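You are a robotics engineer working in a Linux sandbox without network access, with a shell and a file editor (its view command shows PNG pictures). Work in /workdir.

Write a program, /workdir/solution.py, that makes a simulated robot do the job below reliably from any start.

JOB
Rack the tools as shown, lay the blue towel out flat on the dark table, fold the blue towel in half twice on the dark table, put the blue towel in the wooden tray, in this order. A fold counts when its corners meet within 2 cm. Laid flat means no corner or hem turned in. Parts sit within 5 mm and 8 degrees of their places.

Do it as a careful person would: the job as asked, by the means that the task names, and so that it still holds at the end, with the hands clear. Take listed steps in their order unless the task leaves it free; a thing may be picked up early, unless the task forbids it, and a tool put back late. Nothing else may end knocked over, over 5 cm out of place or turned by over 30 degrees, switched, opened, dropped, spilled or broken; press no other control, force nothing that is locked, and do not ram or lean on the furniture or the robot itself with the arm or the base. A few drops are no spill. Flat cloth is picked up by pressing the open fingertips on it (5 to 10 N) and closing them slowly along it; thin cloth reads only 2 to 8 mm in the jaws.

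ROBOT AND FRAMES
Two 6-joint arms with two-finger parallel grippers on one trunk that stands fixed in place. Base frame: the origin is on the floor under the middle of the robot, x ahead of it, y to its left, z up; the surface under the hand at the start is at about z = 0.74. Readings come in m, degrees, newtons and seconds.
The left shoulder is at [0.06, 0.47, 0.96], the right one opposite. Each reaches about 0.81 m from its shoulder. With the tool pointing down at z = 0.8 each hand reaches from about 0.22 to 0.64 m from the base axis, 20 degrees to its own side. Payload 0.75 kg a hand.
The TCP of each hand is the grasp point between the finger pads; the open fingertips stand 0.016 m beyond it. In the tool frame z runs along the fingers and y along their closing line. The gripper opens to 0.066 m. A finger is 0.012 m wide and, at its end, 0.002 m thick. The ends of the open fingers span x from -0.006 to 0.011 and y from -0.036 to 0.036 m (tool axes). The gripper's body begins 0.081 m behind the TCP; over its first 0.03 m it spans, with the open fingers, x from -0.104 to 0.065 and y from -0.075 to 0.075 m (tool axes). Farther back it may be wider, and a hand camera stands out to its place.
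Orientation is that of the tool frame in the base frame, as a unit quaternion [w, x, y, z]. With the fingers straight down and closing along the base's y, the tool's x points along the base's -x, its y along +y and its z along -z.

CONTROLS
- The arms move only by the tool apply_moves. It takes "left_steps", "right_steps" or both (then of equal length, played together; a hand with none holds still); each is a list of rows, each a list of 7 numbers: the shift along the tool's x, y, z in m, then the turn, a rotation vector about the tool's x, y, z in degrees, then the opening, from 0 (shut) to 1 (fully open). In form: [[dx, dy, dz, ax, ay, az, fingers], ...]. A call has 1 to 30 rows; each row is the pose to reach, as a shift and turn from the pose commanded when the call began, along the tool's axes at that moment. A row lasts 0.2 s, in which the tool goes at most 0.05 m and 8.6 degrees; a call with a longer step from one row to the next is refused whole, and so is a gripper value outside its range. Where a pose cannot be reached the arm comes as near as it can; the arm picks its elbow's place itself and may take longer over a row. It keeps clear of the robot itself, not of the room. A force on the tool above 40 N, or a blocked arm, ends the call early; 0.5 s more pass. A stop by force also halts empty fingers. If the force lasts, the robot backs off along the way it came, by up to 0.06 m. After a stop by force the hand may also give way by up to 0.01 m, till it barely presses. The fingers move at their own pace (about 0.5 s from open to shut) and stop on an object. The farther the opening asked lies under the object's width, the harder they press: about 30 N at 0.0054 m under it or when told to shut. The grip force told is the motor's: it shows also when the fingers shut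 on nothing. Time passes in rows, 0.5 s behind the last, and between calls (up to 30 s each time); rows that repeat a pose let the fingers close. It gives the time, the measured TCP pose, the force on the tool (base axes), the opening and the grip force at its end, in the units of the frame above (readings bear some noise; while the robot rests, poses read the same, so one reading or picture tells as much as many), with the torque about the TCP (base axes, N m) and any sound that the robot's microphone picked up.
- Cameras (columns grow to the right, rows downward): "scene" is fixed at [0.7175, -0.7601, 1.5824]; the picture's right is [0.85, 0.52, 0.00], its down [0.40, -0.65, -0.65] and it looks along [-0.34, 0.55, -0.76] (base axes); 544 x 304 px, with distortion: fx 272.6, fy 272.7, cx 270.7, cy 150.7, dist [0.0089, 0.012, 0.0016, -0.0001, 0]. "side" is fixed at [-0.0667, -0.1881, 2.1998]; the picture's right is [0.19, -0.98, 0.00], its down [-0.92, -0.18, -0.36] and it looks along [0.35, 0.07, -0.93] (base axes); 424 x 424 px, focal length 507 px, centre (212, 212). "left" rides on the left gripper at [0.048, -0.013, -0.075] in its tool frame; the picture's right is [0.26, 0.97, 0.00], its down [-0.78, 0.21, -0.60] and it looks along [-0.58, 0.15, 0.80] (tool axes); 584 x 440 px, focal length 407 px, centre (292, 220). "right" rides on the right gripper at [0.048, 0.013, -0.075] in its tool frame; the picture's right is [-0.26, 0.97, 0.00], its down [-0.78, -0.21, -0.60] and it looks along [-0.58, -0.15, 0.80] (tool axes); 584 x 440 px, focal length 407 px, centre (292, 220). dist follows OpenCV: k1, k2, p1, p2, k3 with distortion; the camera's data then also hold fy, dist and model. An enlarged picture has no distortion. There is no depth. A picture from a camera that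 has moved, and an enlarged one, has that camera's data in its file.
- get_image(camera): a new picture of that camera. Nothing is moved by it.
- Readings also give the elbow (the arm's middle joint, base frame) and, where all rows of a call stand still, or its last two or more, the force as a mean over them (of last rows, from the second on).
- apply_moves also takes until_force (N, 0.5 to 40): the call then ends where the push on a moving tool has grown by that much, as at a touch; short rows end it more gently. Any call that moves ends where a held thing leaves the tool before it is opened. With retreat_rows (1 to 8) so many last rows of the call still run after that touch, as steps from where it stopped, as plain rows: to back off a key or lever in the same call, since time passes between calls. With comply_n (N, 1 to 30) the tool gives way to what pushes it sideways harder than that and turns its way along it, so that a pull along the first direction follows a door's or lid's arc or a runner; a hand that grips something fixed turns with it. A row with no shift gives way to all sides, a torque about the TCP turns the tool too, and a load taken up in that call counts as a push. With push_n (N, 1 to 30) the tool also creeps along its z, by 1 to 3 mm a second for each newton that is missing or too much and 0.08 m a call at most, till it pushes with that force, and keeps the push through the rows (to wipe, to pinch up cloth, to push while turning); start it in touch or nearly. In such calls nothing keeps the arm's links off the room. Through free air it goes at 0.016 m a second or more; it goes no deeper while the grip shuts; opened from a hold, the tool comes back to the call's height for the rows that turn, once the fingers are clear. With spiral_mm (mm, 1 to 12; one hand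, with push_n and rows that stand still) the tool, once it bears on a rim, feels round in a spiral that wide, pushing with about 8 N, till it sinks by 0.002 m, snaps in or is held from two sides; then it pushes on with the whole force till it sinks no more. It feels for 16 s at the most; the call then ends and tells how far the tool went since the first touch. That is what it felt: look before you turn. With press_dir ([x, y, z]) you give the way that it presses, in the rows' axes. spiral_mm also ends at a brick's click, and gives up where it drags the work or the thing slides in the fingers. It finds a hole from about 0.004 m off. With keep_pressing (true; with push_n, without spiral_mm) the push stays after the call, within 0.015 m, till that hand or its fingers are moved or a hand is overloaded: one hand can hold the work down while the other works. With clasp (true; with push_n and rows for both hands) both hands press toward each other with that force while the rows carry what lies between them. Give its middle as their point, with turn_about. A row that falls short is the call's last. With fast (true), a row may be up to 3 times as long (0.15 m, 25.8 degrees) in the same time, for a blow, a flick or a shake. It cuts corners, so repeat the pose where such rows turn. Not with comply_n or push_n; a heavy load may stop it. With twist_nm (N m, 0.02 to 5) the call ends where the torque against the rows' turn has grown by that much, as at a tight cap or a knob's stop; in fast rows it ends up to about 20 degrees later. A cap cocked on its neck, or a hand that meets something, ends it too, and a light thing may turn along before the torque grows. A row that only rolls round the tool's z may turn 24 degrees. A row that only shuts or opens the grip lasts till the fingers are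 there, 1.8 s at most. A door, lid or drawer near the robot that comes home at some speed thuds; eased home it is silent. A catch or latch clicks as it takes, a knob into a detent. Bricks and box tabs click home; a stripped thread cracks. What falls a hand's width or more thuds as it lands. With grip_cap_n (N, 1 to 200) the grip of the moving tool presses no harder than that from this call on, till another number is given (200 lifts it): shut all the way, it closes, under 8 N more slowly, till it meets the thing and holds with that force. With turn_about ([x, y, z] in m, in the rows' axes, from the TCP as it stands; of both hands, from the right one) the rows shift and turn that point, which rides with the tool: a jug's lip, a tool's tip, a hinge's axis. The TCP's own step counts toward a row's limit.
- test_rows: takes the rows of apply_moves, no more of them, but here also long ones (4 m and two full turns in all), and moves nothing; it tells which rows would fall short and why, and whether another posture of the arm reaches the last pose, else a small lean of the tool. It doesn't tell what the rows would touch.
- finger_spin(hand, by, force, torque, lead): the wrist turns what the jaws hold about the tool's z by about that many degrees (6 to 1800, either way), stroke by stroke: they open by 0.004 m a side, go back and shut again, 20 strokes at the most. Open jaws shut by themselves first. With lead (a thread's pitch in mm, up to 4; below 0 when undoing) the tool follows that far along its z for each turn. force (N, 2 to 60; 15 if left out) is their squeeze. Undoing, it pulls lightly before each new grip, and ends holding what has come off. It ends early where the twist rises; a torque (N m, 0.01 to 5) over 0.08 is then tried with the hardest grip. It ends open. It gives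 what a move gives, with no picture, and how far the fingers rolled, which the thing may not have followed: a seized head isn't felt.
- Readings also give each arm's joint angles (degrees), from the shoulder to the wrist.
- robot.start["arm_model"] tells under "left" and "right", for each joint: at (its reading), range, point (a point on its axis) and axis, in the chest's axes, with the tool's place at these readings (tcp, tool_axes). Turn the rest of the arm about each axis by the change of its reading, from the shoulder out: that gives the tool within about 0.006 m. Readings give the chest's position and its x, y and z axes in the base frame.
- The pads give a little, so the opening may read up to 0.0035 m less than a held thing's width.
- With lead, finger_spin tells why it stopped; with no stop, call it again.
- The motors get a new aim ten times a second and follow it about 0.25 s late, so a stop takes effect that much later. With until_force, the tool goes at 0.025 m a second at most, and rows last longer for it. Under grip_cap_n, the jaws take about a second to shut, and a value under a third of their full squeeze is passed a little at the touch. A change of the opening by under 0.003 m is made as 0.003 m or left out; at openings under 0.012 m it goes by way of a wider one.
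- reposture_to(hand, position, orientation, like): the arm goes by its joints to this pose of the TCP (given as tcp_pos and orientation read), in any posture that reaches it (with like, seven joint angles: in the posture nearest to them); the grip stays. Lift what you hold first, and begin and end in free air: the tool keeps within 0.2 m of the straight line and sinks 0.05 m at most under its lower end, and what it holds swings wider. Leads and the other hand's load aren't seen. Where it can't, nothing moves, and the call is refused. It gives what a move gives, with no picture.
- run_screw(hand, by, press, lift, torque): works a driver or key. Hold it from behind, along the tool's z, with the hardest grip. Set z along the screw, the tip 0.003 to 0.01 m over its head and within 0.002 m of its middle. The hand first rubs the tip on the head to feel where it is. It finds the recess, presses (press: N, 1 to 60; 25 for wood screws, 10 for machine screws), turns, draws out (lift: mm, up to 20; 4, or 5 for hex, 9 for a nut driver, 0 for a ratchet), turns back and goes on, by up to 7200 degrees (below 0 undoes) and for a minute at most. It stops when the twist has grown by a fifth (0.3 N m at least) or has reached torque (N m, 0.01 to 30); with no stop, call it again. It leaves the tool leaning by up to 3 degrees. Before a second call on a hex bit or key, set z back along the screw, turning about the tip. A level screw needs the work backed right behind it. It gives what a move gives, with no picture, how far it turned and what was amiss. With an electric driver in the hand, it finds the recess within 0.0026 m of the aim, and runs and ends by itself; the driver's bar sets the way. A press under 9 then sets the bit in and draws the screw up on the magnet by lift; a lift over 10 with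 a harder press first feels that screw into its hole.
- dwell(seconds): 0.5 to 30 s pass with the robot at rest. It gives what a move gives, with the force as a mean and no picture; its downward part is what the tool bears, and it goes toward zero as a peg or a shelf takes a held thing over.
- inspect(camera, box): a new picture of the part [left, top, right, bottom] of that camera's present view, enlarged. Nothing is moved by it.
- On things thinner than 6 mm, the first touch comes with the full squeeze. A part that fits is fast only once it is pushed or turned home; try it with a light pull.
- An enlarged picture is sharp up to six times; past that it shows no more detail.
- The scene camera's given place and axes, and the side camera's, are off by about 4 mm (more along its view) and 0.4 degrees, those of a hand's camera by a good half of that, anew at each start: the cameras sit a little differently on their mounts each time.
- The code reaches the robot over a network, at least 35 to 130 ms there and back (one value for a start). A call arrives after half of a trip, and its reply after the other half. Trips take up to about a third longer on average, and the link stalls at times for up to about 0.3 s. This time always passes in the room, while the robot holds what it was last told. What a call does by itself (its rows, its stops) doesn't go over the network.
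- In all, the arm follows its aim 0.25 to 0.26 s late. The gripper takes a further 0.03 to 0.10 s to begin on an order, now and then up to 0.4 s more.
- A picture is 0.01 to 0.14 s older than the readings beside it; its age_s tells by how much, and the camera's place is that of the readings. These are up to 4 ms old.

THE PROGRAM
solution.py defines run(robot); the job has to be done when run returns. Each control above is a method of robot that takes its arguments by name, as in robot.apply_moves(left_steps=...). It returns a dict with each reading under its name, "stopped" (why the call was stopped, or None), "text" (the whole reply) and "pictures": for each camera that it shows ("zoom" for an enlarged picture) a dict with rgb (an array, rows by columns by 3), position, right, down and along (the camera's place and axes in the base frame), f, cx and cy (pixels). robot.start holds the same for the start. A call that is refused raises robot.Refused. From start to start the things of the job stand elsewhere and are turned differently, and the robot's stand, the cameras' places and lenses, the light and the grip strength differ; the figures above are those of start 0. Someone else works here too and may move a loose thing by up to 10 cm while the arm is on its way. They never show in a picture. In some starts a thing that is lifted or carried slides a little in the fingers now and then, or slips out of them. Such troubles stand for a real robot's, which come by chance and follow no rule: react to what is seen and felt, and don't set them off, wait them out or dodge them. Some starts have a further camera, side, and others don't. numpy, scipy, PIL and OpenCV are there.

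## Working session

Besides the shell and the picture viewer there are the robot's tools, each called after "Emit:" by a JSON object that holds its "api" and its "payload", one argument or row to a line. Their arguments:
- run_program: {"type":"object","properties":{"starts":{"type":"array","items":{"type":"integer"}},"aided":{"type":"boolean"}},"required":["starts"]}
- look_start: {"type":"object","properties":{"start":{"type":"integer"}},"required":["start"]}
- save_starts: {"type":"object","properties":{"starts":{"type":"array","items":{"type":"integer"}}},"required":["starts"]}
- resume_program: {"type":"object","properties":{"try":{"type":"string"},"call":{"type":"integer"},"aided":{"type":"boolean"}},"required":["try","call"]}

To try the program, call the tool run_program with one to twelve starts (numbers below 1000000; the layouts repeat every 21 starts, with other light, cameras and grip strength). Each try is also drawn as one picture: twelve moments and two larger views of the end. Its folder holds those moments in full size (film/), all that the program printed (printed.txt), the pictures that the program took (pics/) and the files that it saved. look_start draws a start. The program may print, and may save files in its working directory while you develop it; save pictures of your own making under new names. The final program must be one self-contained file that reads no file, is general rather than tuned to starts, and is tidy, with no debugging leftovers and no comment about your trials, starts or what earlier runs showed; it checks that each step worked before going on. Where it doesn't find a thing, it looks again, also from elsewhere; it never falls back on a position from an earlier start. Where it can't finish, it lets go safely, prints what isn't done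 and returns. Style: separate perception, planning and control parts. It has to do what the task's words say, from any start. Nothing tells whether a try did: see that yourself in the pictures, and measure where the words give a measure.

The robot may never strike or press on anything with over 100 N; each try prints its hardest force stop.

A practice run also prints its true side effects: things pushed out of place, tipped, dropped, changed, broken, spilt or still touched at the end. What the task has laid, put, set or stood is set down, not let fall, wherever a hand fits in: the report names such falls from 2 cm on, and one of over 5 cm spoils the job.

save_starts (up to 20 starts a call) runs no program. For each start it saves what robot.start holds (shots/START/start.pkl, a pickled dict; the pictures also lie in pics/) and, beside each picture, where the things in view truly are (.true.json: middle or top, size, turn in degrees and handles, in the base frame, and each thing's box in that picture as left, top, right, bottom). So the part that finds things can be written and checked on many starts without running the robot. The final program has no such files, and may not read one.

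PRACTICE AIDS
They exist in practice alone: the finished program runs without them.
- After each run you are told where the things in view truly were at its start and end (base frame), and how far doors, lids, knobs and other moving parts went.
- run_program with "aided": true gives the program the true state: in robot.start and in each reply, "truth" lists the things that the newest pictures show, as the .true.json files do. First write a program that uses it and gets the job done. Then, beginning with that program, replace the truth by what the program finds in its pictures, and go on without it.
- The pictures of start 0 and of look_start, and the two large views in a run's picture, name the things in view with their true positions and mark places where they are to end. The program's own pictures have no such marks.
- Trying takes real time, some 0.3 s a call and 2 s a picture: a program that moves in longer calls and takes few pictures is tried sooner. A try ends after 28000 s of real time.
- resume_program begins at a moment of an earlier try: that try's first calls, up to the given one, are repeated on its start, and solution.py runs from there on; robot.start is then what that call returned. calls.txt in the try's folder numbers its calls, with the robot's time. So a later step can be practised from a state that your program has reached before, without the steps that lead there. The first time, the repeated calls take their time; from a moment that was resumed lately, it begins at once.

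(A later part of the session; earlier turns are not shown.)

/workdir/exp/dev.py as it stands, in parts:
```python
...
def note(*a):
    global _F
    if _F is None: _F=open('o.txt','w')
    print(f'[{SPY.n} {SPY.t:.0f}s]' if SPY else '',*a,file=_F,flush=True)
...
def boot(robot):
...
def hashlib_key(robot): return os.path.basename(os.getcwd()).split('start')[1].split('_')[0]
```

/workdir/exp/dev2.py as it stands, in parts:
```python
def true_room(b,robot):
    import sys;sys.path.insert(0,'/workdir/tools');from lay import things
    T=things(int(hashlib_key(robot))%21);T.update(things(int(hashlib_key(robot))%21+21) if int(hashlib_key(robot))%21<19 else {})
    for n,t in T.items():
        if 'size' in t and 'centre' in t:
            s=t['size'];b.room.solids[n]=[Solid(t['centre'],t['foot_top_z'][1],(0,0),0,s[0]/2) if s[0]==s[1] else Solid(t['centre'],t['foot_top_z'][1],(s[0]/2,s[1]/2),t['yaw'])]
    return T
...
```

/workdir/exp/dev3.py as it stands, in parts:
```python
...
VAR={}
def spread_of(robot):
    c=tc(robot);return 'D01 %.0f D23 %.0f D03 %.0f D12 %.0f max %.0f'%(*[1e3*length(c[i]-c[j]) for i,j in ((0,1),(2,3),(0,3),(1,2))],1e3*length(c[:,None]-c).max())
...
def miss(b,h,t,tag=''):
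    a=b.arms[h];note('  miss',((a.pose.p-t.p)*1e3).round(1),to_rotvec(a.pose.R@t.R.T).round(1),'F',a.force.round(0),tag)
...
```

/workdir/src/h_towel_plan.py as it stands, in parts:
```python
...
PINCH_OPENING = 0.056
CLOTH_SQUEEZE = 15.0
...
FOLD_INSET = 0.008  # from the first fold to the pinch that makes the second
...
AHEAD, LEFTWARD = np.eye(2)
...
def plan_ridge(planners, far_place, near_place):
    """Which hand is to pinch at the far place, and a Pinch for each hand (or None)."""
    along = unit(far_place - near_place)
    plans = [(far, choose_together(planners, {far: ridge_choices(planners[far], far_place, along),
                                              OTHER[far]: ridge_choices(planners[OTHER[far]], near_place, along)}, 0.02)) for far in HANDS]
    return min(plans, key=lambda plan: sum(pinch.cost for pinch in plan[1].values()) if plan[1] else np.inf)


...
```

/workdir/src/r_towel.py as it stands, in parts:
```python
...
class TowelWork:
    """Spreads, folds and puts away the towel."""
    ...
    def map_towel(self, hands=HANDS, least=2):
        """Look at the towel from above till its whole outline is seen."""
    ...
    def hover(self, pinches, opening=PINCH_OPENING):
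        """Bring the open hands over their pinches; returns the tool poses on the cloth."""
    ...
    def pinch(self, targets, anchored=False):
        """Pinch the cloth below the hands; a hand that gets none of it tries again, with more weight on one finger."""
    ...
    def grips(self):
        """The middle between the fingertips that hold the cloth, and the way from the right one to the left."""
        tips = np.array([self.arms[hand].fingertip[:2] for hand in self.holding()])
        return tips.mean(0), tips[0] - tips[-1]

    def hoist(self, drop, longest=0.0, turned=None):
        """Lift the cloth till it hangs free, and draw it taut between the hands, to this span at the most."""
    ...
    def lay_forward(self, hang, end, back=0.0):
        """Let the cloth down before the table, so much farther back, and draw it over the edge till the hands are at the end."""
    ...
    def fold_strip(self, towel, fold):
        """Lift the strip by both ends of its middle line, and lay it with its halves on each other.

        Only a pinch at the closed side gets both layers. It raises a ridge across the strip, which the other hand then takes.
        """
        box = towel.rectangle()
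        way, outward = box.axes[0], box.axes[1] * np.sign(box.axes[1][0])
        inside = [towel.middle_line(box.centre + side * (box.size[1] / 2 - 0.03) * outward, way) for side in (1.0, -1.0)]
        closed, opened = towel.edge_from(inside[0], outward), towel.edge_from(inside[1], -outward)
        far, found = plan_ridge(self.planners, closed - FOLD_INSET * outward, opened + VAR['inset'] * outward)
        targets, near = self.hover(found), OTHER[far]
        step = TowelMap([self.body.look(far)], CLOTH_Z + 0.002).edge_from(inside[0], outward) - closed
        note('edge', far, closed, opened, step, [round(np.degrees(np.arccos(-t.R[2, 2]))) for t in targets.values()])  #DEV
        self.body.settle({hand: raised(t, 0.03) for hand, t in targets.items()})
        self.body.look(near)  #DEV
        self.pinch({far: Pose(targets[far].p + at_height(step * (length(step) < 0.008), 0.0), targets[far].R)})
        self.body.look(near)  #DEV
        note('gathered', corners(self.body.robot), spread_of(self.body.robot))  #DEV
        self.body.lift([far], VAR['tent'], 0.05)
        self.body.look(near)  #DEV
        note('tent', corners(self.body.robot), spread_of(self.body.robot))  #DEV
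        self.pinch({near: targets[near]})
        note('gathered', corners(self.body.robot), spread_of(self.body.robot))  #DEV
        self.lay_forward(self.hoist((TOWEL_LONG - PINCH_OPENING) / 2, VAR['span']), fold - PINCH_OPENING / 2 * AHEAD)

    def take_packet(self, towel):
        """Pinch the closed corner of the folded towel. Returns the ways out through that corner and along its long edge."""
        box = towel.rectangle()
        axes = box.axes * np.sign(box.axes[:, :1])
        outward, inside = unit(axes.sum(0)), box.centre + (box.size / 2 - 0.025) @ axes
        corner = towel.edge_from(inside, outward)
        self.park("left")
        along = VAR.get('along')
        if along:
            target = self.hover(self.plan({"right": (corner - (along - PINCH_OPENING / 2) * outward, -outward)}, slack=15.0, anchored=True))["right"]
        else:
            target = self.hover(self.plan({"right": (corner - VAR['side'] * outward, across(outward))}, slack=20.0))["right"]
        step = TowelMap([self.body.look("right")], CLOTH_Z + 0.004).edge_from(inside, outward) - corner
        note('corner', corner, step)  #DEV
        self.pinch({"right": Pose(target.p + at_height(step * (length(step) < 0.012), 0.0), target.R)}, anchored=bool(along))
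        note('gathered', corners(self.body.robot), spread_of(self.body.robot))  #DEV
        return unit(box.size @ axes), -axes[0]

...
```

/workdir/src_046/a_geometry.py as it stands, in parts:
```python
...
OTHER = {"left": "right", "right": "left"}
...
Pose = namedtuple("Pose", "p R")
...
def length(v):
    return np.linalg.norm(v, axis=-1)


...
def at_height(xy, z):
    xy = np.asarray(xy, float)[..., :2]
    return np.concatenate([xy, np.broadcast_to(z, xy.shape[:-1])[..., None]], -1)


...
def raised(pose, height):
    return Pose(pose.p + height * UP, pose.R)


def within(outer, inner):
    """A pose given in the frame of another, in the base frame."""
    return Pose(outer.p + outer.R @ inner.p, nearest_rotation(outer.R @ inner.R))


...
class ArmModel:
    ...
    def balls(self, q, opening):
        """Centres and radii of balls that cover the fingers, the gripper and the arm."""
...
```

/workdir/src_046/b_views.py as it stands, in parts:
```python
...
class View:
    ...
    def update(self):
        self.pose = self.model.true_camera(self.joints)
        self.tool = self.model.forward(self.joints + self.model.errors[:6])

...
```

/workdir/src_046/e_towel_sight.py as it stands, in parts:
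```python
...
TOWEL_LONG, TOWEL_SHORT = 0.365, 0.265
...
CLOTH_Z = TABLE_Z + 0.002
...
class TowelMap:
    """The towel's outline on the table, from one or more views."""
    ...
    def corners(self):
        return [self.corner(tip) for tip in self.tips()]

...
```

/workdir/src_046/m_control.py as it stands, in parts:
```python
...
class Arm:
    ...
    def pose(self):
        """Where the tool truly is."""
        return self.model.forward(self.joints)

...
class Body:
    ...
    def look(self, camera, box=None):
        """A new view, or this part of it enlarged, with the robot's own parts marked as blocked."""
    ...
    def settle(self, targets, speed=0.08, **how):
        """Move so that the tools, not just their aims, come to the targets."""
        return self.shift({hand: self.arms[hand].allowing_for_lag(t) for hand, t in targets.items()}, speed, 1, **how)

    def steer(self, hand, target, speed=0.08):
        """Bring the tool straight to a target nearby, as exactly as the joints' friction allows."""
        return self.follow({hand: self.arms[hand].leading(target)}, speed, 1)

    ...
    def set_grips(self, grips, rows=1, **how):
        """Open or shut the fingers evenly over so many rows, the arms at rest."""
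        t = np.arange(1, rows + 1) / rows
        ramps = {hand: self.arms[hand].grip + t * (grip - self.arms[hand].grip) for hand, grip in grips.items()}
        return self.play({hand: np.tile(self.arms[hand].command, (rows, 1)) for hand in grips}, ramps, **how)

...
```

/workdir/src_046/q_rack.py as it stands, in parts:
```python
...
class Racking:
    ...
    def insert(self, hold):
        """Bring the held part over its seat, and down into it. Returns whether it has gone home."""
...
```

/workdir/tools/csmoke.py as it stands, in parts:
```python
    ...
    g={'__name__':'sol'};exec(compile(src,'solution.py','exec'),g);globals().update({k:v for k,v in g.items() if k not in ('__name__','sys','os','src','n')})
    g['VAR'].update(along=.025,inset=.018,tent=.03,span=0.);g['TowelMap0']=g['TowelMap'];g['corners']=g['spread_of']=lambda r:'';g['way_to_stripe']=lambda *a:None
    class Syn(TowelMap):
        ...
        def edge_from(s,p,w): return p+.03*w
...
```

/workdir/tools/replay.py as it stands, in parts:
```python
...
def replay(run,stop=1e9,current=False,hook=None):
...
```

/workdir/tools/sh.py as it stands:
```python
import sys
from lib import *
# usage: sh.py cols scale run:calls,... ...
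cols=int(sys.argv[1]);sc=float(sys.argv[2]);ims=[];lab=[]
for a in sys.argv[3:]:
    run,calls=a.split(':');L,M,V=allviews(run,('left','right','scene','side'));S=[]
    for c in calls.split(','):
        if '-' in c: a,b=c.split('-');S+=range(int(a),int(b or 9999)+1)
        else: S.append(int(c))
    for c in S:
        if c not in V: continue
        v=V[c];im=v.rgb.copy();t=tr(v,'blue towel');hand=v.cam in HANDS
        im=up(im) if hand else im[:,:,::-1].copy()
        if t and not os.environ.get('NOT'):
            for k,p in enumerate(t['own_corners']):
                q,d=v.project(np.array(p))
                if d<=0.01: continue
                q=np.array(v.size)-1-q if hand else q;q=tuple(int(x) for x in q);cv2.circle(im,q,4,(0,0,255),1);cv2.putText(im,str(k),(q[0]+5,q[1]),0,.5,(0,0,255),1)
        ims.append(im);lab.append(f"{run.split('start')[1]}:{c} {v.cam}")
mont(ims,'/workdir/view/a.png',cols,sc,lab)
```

Emit:
{"api": "resume_program", "payload": {
  "try": "045_start5",
  "call": 106,
  "aided": true
}}

```text
start 5: the program ran to its end; ended at 317 s after 86 calls; force stops 0; side effects: none; picture: runs/047_start5/film.png
truly, at the start (base frame, m): tool stand middle [0.597, 0.318, 0.766], turned -91.0 degrees; small shaker middle [0.485, 0.576, 0.789], turned 4.0 degrees; copper jigger middle [0.478, 0.213, 0.776], turned 84.0 degrees; walnut muddler middle [0.361, 0.4, 0.816], turned -65.0 degrees; short bar spoon middle [0.304, 0.413, 0.757], turned -87.0 degrees; strainer top middle [0.469, 0.411, 0.764], turned 60.0 degrees; shaker cap middle [0.407, 0.491, 0.751], turned 174.0 degrees; blue towel middle [0.644, -0.284, 0.76], its own corners [[0.679, -0.314, 0.741], [0.74, -0.245, 0.741], [0.662, -0.233, 0.786], [0.547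, -0.405, 0.742]], 23% lying open; dark table top [0.63, 0.0, 0.74], turned -90.0 degrees; wooden tray top [0.386, -0.382, 0.746], turned -87.0 degrees; spoon rest middle [0.304, 0.418, 0.748], turned -87.0 degrees
truly, at the end (base frame, m): tool stand middle [0.597, 0.318, 0.766], turned -91.0 degrees; small shaker middle [0.485, 0.576, 0.789], turned 4.0 degrees; copper jigger middle [0.478, 0.213, 0.776], turned 84.0 degrees; walnut muddler middle [0.361, 0.4, 0.816], turned -65.0 degrees; short bar spoon middle [0.304, 0.413, 0.757], turned -87.0 degrees; strainer top middle [0.469, 0.411, 0.764], turned 60.0 degrees; shaker cap middle [0.407, 0.491, 0.751], turned 174.0 degrees; blue towel middle [0.375, -0.035, 0.745], its own corners [[0.314, 0.05, 0.741], [0.283, 0.02, 0.741], [0.281, 0.023, 0.742], [0.288, 0.019, 0.745]], 28% lying open; dark table top [0.63, 0.0, 0.74], turned -90.0 degrees; wooden tray top [0.386, -0.382, 0.746], turned -87.0 degrees; spoon rest middle [0.304, 0.418, 0.748], turned -87.0 degrees; wooden tray middle [0.386, -0.382, 0.755], turned -87.0 degrees
wall 323 cpu 3
```

```bash
cd /workdir/tools; cut -c1-220 ../runs/047_start5/o.txt; rm -f ../view/a.png; NOT=1 python3 sh.py 4 .8 047_start5:19-100 2>&1 | tail -3
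```

```text
[11 206s] MAP area 1.068 misfit 0.0117 [0.3795 0.2805] [np.float64(0.3), np.float64(0.2), np.float64(0.5), np.float64(1.0)] [264 148 741] [535 155 741] [ 543 -215  741] [ 274 -214  741] open 1.0
[13 210s] stripe left -0.003999999999999962 0.004
[14 210s] stripe right -0.0024999999999999606 0.004
[18 215s] pressed [ 0.002  -0.0018 -0.0015] left pos [407.3 127.7 756.5] lag [1.  1.9 3. ] F [-0.7  1.7 10.3] w 0.0558 0.3
[18 215s] pressed [ 0.0006  0.0001 -0.0011] right pos [ 409.4 -193.9  756.9] lag [-1.8 -0.6  3. ] F [-2.2 -1.8 11.5] w 0.056 0.1
[20 219s] pinched left 2.6/14 right 2.6/15
[26 226s] hung [214 136 798] [216 130 800] [ 217 -239  801] [ 217 -232  804] open 0.09
[28 228s] dipped [214 137 678] [216 131 681] [ 219 -238  678] [ 219 -230  681] open 0.1
[32 233s] down [289 137 747] [293 135 744] [ 292 -238  741] [ 293 -230  743] open 0.48 [array([411., 116.]), array([ 412., -215.])]
[45 255s] MAP area 0.550 misfit 0.0091 [0.3885 0.1444] [np.float64(0.5), np.float64(0.2), np.float64(0.3), np.float64(1.1)] [290 137 747] [293 135 744] [ 292 -238  741] [ 293 -230  743] open 0.5
[45 255s] FOLD1 D01 5 D23 8 D03 367 D12 373 max 375
[49 263s] edge right [ 0.4287 -0.0498] [ 0.2878 -0.0509] [-0.003  0.   ] [30, 0]
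[55 268s]    ! {'right hand out of reach, approached as far as the arm can': "row 1 (row 1: the arm would meet the robot's body; short by 0.0 m and 0.0 degrees)"}
[55 268s] pressed [ 0.0006  0.0025 -0.0006] right pos [421.4 -47.1 757.4] lag [0. 0. 0.] F [-1.9 -2.6  3.5] w 0.056 0.4
[56 270s]    ! {'right hand out of reach, approached as far as the arm can': "row 1 (row 1: the arm would meet the robot's body; short by 0.0 m and 0.0 degrees)"}
[57 274s] pinched right 4.6/15
[59 274s] gathered [303 131 748] [306 130 745] [ 312 -228  741] [ 312 -220  743] open 0.48 D01 4 D23 8 D03 351 D12 358 max 359
[61 275s] tent [307 129 748] [310 128 745] [ 313 -231  741] [ 313 -223  743] open 0.49 D01 4 D23 8 D03 352 D12 359 max 360
[65 280s] pressed [-0.0002  0.0003 -0.0004] left pos [300.9 -50.8 759.4] lag [-0.5  3.4  3. ] F [-2.2  6.7  8.4] w 0.0557 0.3
[66 283s] pinched left 4.6/12
[67 283s] gathered [272  93 743] [288 107 742] [ 303 -222  741] [ 303 -214  743] open 0.45 D01 21 D23 8 D03 309 D12 329 max 329
[71 291s] hung [225  39 821] [223  13 798] [207  18 795] [207  12 803] open 0.07
[73 294s] dipped [221  42 704] [224  17 680] [208  21 676] [208  16 685] open 0.07
[77 300s] down [314  50 741] [283  19 741] [280  23 742] [288  19 745] open 0.26 [array([449.,   4.]), array([ 452., -103.])]
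[86 317s] MAP area 0.293 misfit 0.0265 [0.1982 0.1629] [np.float64(0.5), np.float64(3.0), np.float64(0.3), np.float64(0.4), np.float64(2.7)] [314  50 741] [283  20 741] [281  23 742] [288  19 745] open 0.28
[86 317s] FOLD2 D01 43 D23 9 D03 41 D12 4 max 43
```

View /workdir/view/a.png

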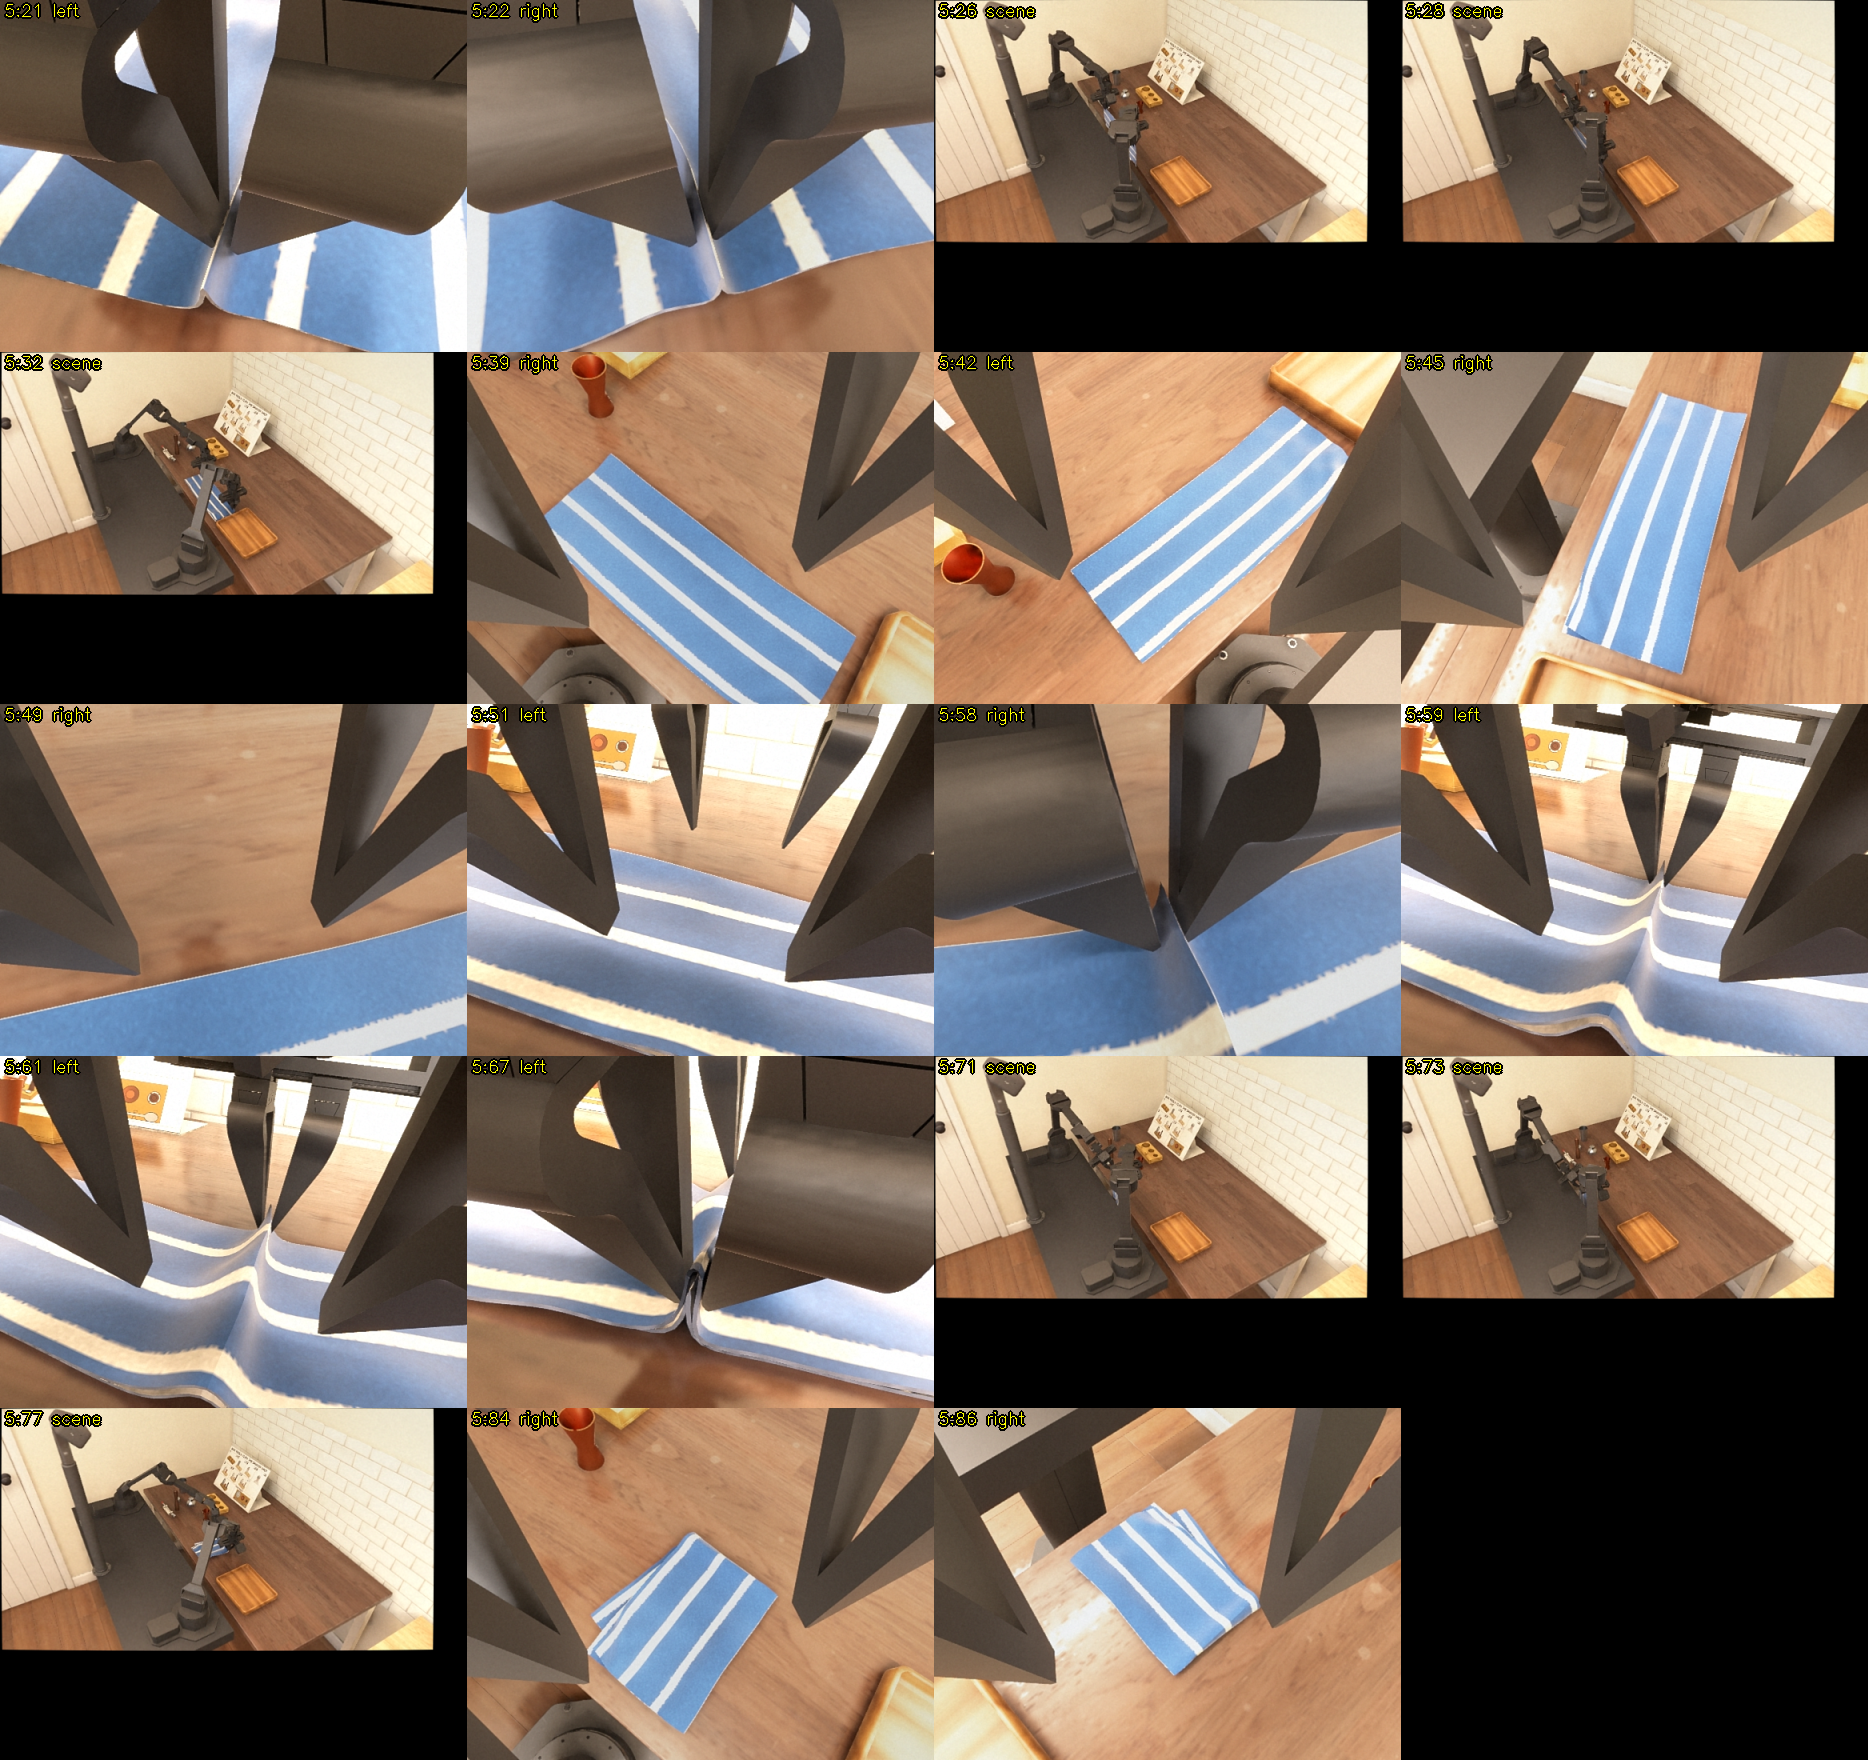

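```bash
cd /workdir; cat > /tmp/d3.py <<'E'
import sys;sys.path.insert(0,'/workdir/tools')
from replay import *
out=[]
def hook(G):
    c=G['Body']._call
    def _call(s,name,**k):
        c(s,name,**k);np=G['np']
        l,r=s.arms['left'],s.arms['right']
        A,ra=l.model.balls(l.joints,l.width);B,rb=r.model.balls(r.joints,r.width);D=np.linalg.norm(A[:,None]-B,axis=-1)-ra[:,None]-rb
        A2,_=l.model.balls(l.command-l.model.errors[:6],l.width);B2,_=r.model.balls(r.command-r.model.errors[:6],r.width);D2=np.linalg.norm(A2[:,None]-B2,axis=-1)-ra[:,None]-rb
        if D.min()<.05: print(G['SPY'].n,'true %.3f'%D.min(),'cmd as read %.3f'%D2.min(),np.unravel_index(D2.argmin(),D.shape),[ (s.arms[h].fingertip*1e3).round() for h in G['HANDS']],[round(np.degrees(np.arccos(-s.arms[h].pose.R[2,2]))) for h in G['HANDS']],[round(G['yaw_of'](s.arms[h].pose.R)) for h in G['HANDS']])
    G['Body']._call=_call
G,F=replay('047_start5',hook=hook)
print(F['main']['b'].models['left'].errors if F else '')
E
python3 /tmp/d3.py 2>&1 | tail -40
```

```text
48 true 0.032 cmd as read 0.065 (np.int64(35), np.int64(39)) [array([306., -45., 796.]), array([419., -54., 794.])] [30, 1] [1, 1]
50 true 0.032 cmd as read 0.023 (np.int64(35), np.int64(38)) [array([305., -51., 775.]), array([422., -48., 776.])] [29, 1] [0, 0]
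52 true 0.033 cmd as read 0.022 (np.int64(35), np.int64(38)) [array([305., -51., 775.]), array([417., -50., 768.])] [29, 0] [0, 1]
53 true 0.028 cmd as read 0.017 (np.int64(35), np.int64(38)) [array([305., -51., 775.]), array([415., -52., 750.])] [29, 1] [0, 1]
54 true 0.024 cmd as read 0.015 (np.int64(35), np.int64(40)) [array([305., -51., 774.]), array([418., -48., 742.])] [29, 0] [0, 1]
55 true 0.024 cmd as read 0.011 (np.int64(35), np.int64(40)) [array([305., -52., 774.]), array([419., -47., 741.])] [29, 1] [0, 1]
56 true 0.024 cmd as read 0.006 (np.int64(35), np.int64(40)) [array([305., -52., 774.]), array([420., -46., 741.])] [29, 1] [0, 1]
57 true 0.025 cmd as read 0.007 (np.int64(35), np.int64(40)) [array([305., -52., 774.]), array([421., -46., 741.])] [29, 1] [0, 1]
60 true 0.029 cmd as read 0.007 (np.int64(35), np.int64(40)) [array([305., -52., 774.]), array([416., -52., 751.])] [29, 1] [0, 1]
62 true 0.029 cmd as read 0.019 (np.int64(35), np.int64(38)) [array([308., -53., 775.]), array([416., -51., 752.])] [30, 1] [1, 1]
63 true 0.033 cmd as read 0.019 (np.int64(35), np.int64(38)) [array([307., -51., 756.]), array([416., -51., 752.])] [30, 1] [1, 1]
64 true 0.024 cmd as read 0.019 (np.int64(35), np.int64(33)) [array([306., -49., 744.]), array([416., -51., 752.])] [30, 1] [1, 1]
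65 true 0.024 cmd as read 0.011 (np.int64(35), np.int64(33)) [array([306., -51., 744.]), array([416., -51., 752.])] [30, 1] [1, 1]
66 true 0.023 cmd as read 0.006 (np.int64(35), np.int64(33)) [array([308., -54., 744.]), array([416., -51., 753.])] [31, 1] [0, 1]
68 true 0.026 cmd as read 0.006 (np.int64(35), np.int64(33)) [array([304., -47., 770.]), array([413., -54., 772.])] [29, 1] [0, 1]
69 true 0.022 cmd as read 0.017 (np.int64(35), np.int64(38)) [array([306., -52., 961.]), array([414., -52., 965.])] [29, 4] [0, 1]
70 true 0.018 cmd as read 0.015 (np.int64(35), np.int64(38)) [array([219.,   3., 963.]), array([ 220., -104.,  967.])] [29, 12] [-91, -90]
72 true 0.025 cmd as read 0.016 (np.int64(35), np.int64(32)) [array([217.,   4., 846.]), array([ 221., -104.,  846.])] [30, 12] [-91, -91]
74 true 0.030 cmd as read 0.014 (np.int64(35), np.int64(32)) [array([320.,   7., 841.]), array([ 322., -103.,  842.])] [29, 12] [-91, -91]
75 true 0.020 cmd as read 0.019 (np.int64(35), np.int64(32)) [array([432.,   7., 759.]), array([ 434., -101.,  765.])] [23, 12] [-91, -90]
76 true 0.025 cmd as read 0.024 (np.int64(35), np.int64(33)) [array([449.,   4., 750.]), array([ 452., -103.,  747.])] [23, 12] [-91, -90]
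78 true 0.030 cmd as read 0.028 (np.int64(35), np.int64(33)) [array([452.,   7., 750.]), array([ 454., -105.,  745.])] [23, 12] [-91, -91]
79 true 0.027 cmd as read 0.028 (np.int64(35), np.int64(33)) [array([449.,  10., 819.]), array([ 451., -108.,  819.])] [22, 11] [-90, -90]
80 true 0.027 cmd as read 0.028 (np.int64(35), np.int64(33)) [array([447.,  13., 819.]), array([ 451., -108.,  820.])] [22, 11] [-91, -90]
```

```bash
cd /workdir; python3 - <<'E'
p='src/r_towel.py';s=open(p).read()
a=s.index('        far, found = plan_ridge');b=s.index('    def take_packet')
s=s[:a]+'''        draw = VAR['draw'] * outward
        far, found = plan_ridge(self.planners, closed - FOLD_INSET * outward + draw, opened + VAR['inset'] * outward + draw)
        targets, near = self.hover(found), OTHER[far]
        step = TowelMap([self.body.look(far)], CLOTH_Z + 0.002).edge_from(inside[0], outward) - closed
        note('edge', far, closed, opened, step, [round(np.degrees(np.arccos(-t.R[2, 2]))) for t in targets.values()])  #DEV
        targets[far] = shifted(targets[far], step * (length(step) < 0.008))
        self.body.settle({far: shifted(targets[far], -draw, 0.03), near: shifted(targets[near], -draw - 0.01 * outward, 0.035)})
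        self.pinch({far: shifted(targets[far], -draw)})
        self.body.look(near)  #DEV
        note('gathered', corners(self.body.robot), spread_of(self.body.robot))  #DEV
        self.body.steer(far, raised(targets[far], VAR['tent']), 0.04)
        self.body.steer(near, raised(targets[near], 0.02))
        self.body.look(near)  #DEV
        note('tent', corners(self.body.robot), spread_of(self.body.robot))  #DEV
        self.body.steer(near, raised(targets[near], VAR['over']))
        miss(self.body, near, raised(targets[near], VAR['over']))  #DEV
        self.body.look(near)  #DEV
        self.body.set_grips({near: 0.0}, 6, grip_cap_n=CLOTH_SQUEEZE)
        self.body.look(near)  #DEV
        note('gathered', self.arms[near].width, self.arms[near].squeeze, self.grips(), corners(self.body.robot), spread_of(self.body.robot))  #DEV
        self.lay_forward(self.hoist((TOWEL_LONG - PINCH_OPENING) / 2, VAR['span']), fold - PINCH_OPENING / 2 * AHEAD)

'''+s[b:]
open(p,'w').write(s)
p='src/a_geometry.py';s=open(p).read()
s=s.replace('''def within(outer''','''def shifted(pose, step, height=0.0):
    return Pose(pose.p + at_height(step, height), pose.R)


def within(outer''')
open(p,'w').write(s)
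p='src/h_towel_plan.py';s=open(p).read()
s=s.replace("near_place, along)}, 0.02))","near_place, along)}, 0.024))")
open(p,'w').write(s)
E
cat > exp/f6.py <<'E'
TMAX=1e9
def main(robot):
    b,_=boot(robot);T=true_room(b,robot);W=TowelWork(b,np.array([.36,-.05]))
    if int(hashlib_key(robot))%21==14: b.room.solids.pop('shaker cap')
    VAR.update(inset=.018,tent=.015,span=0.,draw=.018,over=.006)
    m=W.map_towel()
    W.fold_strip(m,np.array([.495,-.05]));W.place=np.array([.39,-.05]);m=W.map_towel();note('FOLD2',spread_of(robot))
E
sed -i 's/inset=.018,tent=.03,span=0./inset=.018,tent=.015,span=0.,draw=.018,over=.006/' tools/csmoke.py
tools/build.sh exp/f6.py; cd tools; V=1 ONLY="f2" python3 csmoke.py 5 0 3; head -1 /tmp/smoke_start5/o.txt; sed -n 1,3p ../runs/047_start5/calls.txt; grep -n "get_image" ../runs/047_start5/calls.txt | sed -n 1,60p | tr '\n' ';' | cut -c1-1500
```

```text
0.005 ['fold_strip', 'lay_forward', 'bring', 'carry', 'follow']
0.003 ['fold_strip', 'lay_forward', 'bring', 'carry', 'follow']
5 [ 0.415 -0.03 ] crowd 0.00 [ 0.49 -0.09] f2 40 gap 3 []
0 [ 0.415 -0.09 ] crowd 0.00 [ 0.49 -0.14] f2 Slip()@['<lambda>', 'fold_strip', 'hover'] []
-0.004 ['fold_strip', 'lay_forward', 'bring', 'carry', 'follow']
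3 [0.415 0.055] crowd 0.19 [0.49 0.01] f2 43 gap -4 []
 edge right [ 0.4452 -0.03  ] [ 0.3088 -0.03  ] [-0.0007  0.    ] [36, 3]
1 3.0 s apply_moves
2 3.1 s get_image
3 6.2 s apply_moves
2:2 3.1 s get_image;4:4 6.3 s get_image;12:12 21.5 s get_image;20:20 41.6 s get_image;22:22 44.1 s get_image;30:30 57.5 s get_image;36:36 70.4 s get_image;39:39 73.7 s get_image;43:43 80.3 s get_image;50:50 98.0 s get_image;52:52 100.5 s get_image;55:55 106.1 s get_image;62:62 117.8 s get_image;63:63 117.9 s get_image;68:68 125.6 s get_image;73:73 132.6 s get_image;80:80 143.3 s get_image;82:82 147.4 s get_image;84:84 150.4 s get_image;87:87 156.9 s get_image;99:99 178.2 s get_image;101:101 180.9 s get_image;103:103 184.0 s get_image;106:106 189.5 s get_image;109:109 192.6 s get_image;111:111 196.8 s get_image;114:114 200.6 s get_image;117:117 206.5 s get_image;119:119 210.1 s get_image;120:120 210.2 s get_image;127:127 219.5 s get_image;128:128 219.6 s get_image;132:132 225.7 s get_image;134:134 228.0 s get_image;138:138 232.9 s get_image;145:145 243.1 s get_image;148:148 248.5 s get_image;151:151 255.1 s get_image;155:155 263.2 s get_image;157:157 264.6 s get_image;164:164 273.6 s get_image;165:165 273.7 s get_image;167:167 275.4 s get_image;173:173 283.4 s get_image;177:177 291.4 s get_image;179:179 293.6 s get_image;183:183 299.8 s get_image;190:190 312.7 s get_image;192:192 316.9 s get_image;
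```

Emit:
{"api": "resume_program", "payload": {
  "try": "047_start5",
  "call": 144,
  "aided": true
}}

```text
start 5: the program ran to its end; ended at 314 s after 46 calls; force stops 0; side effects: none; picture: runs/048_start5/film.png
truly, at the start (base frame, m): tool stand middle [0.597, 0.318, 0.766], turned -91.0 degrees; small shaker middle [0.485, 0.576, 0.789], turned 4.0 degrees; copper jigger middle [0.478, 0.213, 0.776], turned 84.0 degrees; walnut muddler middle [0.361, 0.4, 0.816], turned -65.0 degrees; short bar spoon middle [0.304, 0.413, 0.757], turned -87.0 degrees; strainer top middle [0.469, 0.411, 0.764], turned 60.0 degrees; shaker cap middle [0.407, 0.491, 0.751], turned 174.0 degrees; blue towel middle [0.644, -0.284, 0.76], its own corners [[0.679, -0.314, 0.741], [0.74, -0.245, 0.741], [0.662, -0.233, 0.786], [0.547, -0.405, 0.742]], 23% lying open; dark table top [0.63, 0.0, 0.74], turned -90.0 degrees; wooden tray top [0.386, -0.382, 0.746], turned -87.0 degrees; spoon rest middle [0.304, 0.418, 0.748], turned -87.0 degrees
truly, at the end (base frame, m): tool stand middle [0.597, 0.318, 0.766], turned -91.0 degrees; small shaker middle [0.485, 0.576, 0.789], turned 4.0 degrees; copper jigger middle [0.478, 0.213, 0.776], turned 84.0 degrees; walnut muddler middle [0.361, 0.4, 0.816], turned -65.0 degrees; short bar spoon middle [0.304, 0.413, 0.757], turned -87.0 degrees; strainer top middle [0.469, 0.411, 0.764], turned 60.0 degrees; shaker cap middle [0.407, 0.491, 0.751], turned 174.0 degrees; blue towel middle [0.382, -0.04, 0.744], its own corners [[0.302, 0.028, 0.741], [0.291, 0.013, 0.741], [0.288, 0.016, 0.744], [0.296, 0.015, 0.747]], 26% lying open; dark table top [0.63, 0.0, 0.74], turned -90.0 degrees; wooden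 tray top [0.386, -0.382, 0.746], turned -87.0 degrees; spoon rest middle [0.304, 0.418, 0.748], turned -87.0 degrees; wooden tray middle [0.386, -0.382, 0.755], turned -87.0 degrees
wall 257 cpu 2
```

```bash
cd /workdir/tools; cut -c1-220 ../runs/048_start5/o.txt; rm -f ../view/a.png; NOT=1 python3 sh.py 4 .8 048_start5:9-100 2>&1 | tail -3
```

```text
[10 258s] MAP area 0.551 misfit 0.0098 [0.3901 0.1445] [np.float64(0.5), np.float64(0.2), np.float64(0.2), np.float64(1.2)] [290 137 747] [293 135 744] [ 292 -238  741] [ 293 -230  743] open 0.5
[13 264s] edge right [ 0.4287 -0.0493] [ 0.2878 -0.0507] [-0.0164  0.0002] [33, 3]
[18 270s] pressed [ 0.0008  0.0018 -0.0009] right pos [427.  -47.4 757.5] lag [-0.6 -2.8  3. ] F [-0.4 -0.9  5.4] w 0.0562 0.8
[19 274s] pinched right 4.1/19
[21 274s] gathered [303 131 748] [306 130 745] [ 315 -228  741] [ 315 -219  743] open 0.48 D01 4 D23 9 D03 350 D12 358 max 359
[24 277s] tent [308 121 748] [311 121 745] [ 313 -224  741] [ 314 -215  743] open 0.47 D01 4 D23 9 D03 336 D12 345 max 345
[25 278s]   miss [1.3 0.  0.4] [-0.2 -0.   0.1] F [-1.  7.  3.] 
[28 282s] gathered 0.0052 16.7 (array([ 0.3828, -0.0514]), array([-0.1145, -0.0027])) [303 113 747] [305 113 745] [ 313 -223  741] [ 314 -215  743] open 0.47 D01 3 D23 8 D03 328 D12 336 max 336
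[32 290s] hung [224  21 798] [225   7 792] [210   9 787] [210   8 797] open 0.06
[34 292s] dipped [224  23 679] [224  10 673] [209  11 668] [209  10 678] open 0.06
[38 298s] down [302  28 741] [292  14 742] [288  16 744] [297  15 747] open 0.25 [array([460.,   4.]), array([ 462., -110.])]
[46 314s] MAP area 0.280 misfit 0.0104 [0.1904 0.1478] [np.float64(0.5), np.float64(0.3), np.float64(0.3), np.float64(1.4)] [302  28 741] [291  13 741] [288  16 744] [296  15 747] open 0.26
[46 314s] FOLD2 D01 19 D23 9 D03 16 D12 5 max 19
```

View /workdir/view/a.png

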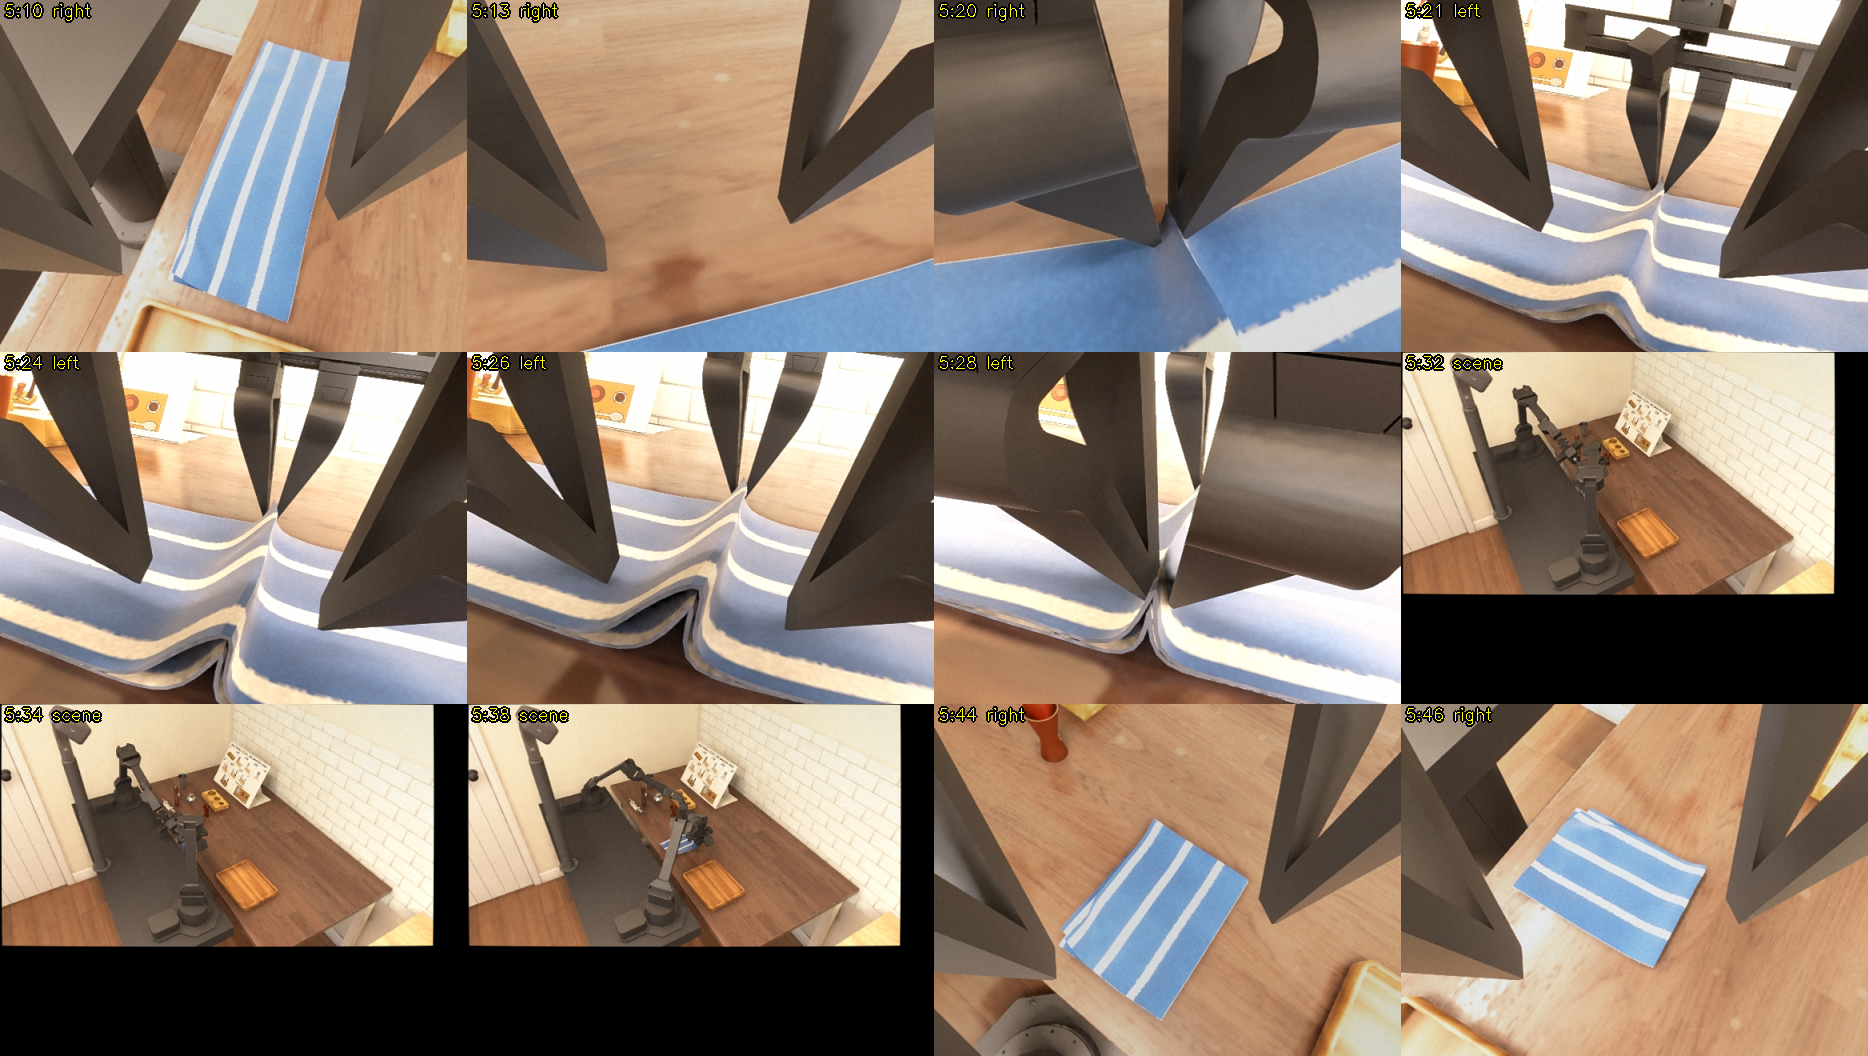

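```bash
cd /workdir; ls runs | tail -4; cat exp/f6.py; grep -n "def fold_strip" -A36 src/r_towel.py; tail -12 runs/048_start5/calls.txt
```

```text
045_start98
046_start5
047_start5
048_start5
TMAX=1e9
def main(robot):
    b,_=boot(robot);T=true_room(b,robot);W=TowelWork(b,np.array([.36,-.05]))
    if int(hashlib_key(robot))%21==14: b.room.solids.pop('shaker cap')
    VAR.update(inset=.018,tent=.015,span=0.,draw=.018,over=.006)
    m=W.map_towel()
    W.fold_strip(m,np.array([.495,-.05]));W.place=np.array([.39,-.05]);m=W.map_towel();note('FOLD2',spread_of(robot))
364:    def fold_strip(self, towel, fold):
365-        """Lift the strip by both ends of its middle line, and lay it with its halves on each other.
366-
367-        Only a pinch at the closed side gets both layers. It raises a ridge across the strip, which the other hand then takes.
368-        """
369-        box = towel.rectangle()
370-        way, outward = box.axes[0], box.axes[1] * np.sign(box.axes[1][0])
371-        inside = [towel.middle_line(box.centre + side * (box.size[1] / 2 - 0.03) * outward, way) for side in (1.0, -1.0)]
372-        closed, opened = towel.edge_from(inside[0], outward), towel.edge_from(inside[1], -outward)
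373-        draw = VAR['draw'] * outward
374-        far, found = plan_ridge(self.planners, closed - FOLD_INSET * outward + draw, opened + VAR['inset'] * outward + draw)
375-        targets, near = self.hover(found), OTHER[far]
376-        step = TowelMap([self.body.look(far)], CLOTH_Z + 0.002).edge_from(inside[0], outward) - closed
377-        note('edge', far, closed, opened, step, [round(np.degrees(np.arccos(-t.R[2, 2]))) for t in targets.values()])  #DEV
378-        targets[far] = shifted(targets[far], step * (length(step) < 0.008))
379-        self.body.settle({far: shifted(targets[far], -draw, 0.03), near: shifted(targets[near], -draw - 0.01 * outward, 0.035)})
380-        self.pinch({far: shifted(targets[far], -draw)})
381-        self.body.look(near)  #DEV
382-        note('gathered', corners(self.body.robot), spread_of(self.body.robot))  #DEV
383-        self.body.steer(far, raised(targets[far], VAR['tent']), 0.04)
384-        self.body.steer(near, raised(targets[near], 0.02))
385-        self.body.look(near)  #DEV
386-        note('tent', corners(self.body.robot), spread_of(self.body.robot))  #DEV
387-        self.body.steer(near, raised(targets[near], VAR['over']))
388-        miss(self.body, near, raised(targets[near], VAR['over']))  #DEV
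389-        self.body.look(near)  #DEV
390-        self.body.set_grips({near: 0.0}, 6, grip_cap_n=CLOTH_SQUEEZE)
391-        self.body.look(near)  #DEV
392-        note('gathered', self.arms[near].width, self.arms[near].squeeze, self.grips(), corners(self.body.robot), spread_of(self.body.robot))  #DEV
393-        self.lay_forward(self.hoist((TOWEL_LONG - PINCH_OPENING) / 2, VAR['span']), fold - PINCH_OPENING / 2 * AHEAD)
394-
395-    def take_packet(self, towel):
396-        """Pinch the closed corner of the folded towel. Returns the ways out through that corner and along its long edge."""
397-        box = towel.rectangle()
398-        axes = box.axes * np.sign(box.axes[:, :1])
399-        outward, inside = unit(axes.sum(0)), box.centre + (box.size / 2 - 0.025) @ axes
400-        corner = towel.edge_from(inside, outward)
179 294.4 s apply_moves
180 297.3 s apply_moves
181 298.5 s apply_moves
182 298.6 s get_image
183 299.5 s apply_moves
184 301.5 s apply_moves
185 304.5 s apply_moves
186 305.4 s reposture_to
187 310.4 s apply_moves
188 310.4 s get_image
189 314.1 s apply_moves
190 314.2 s get_image
```

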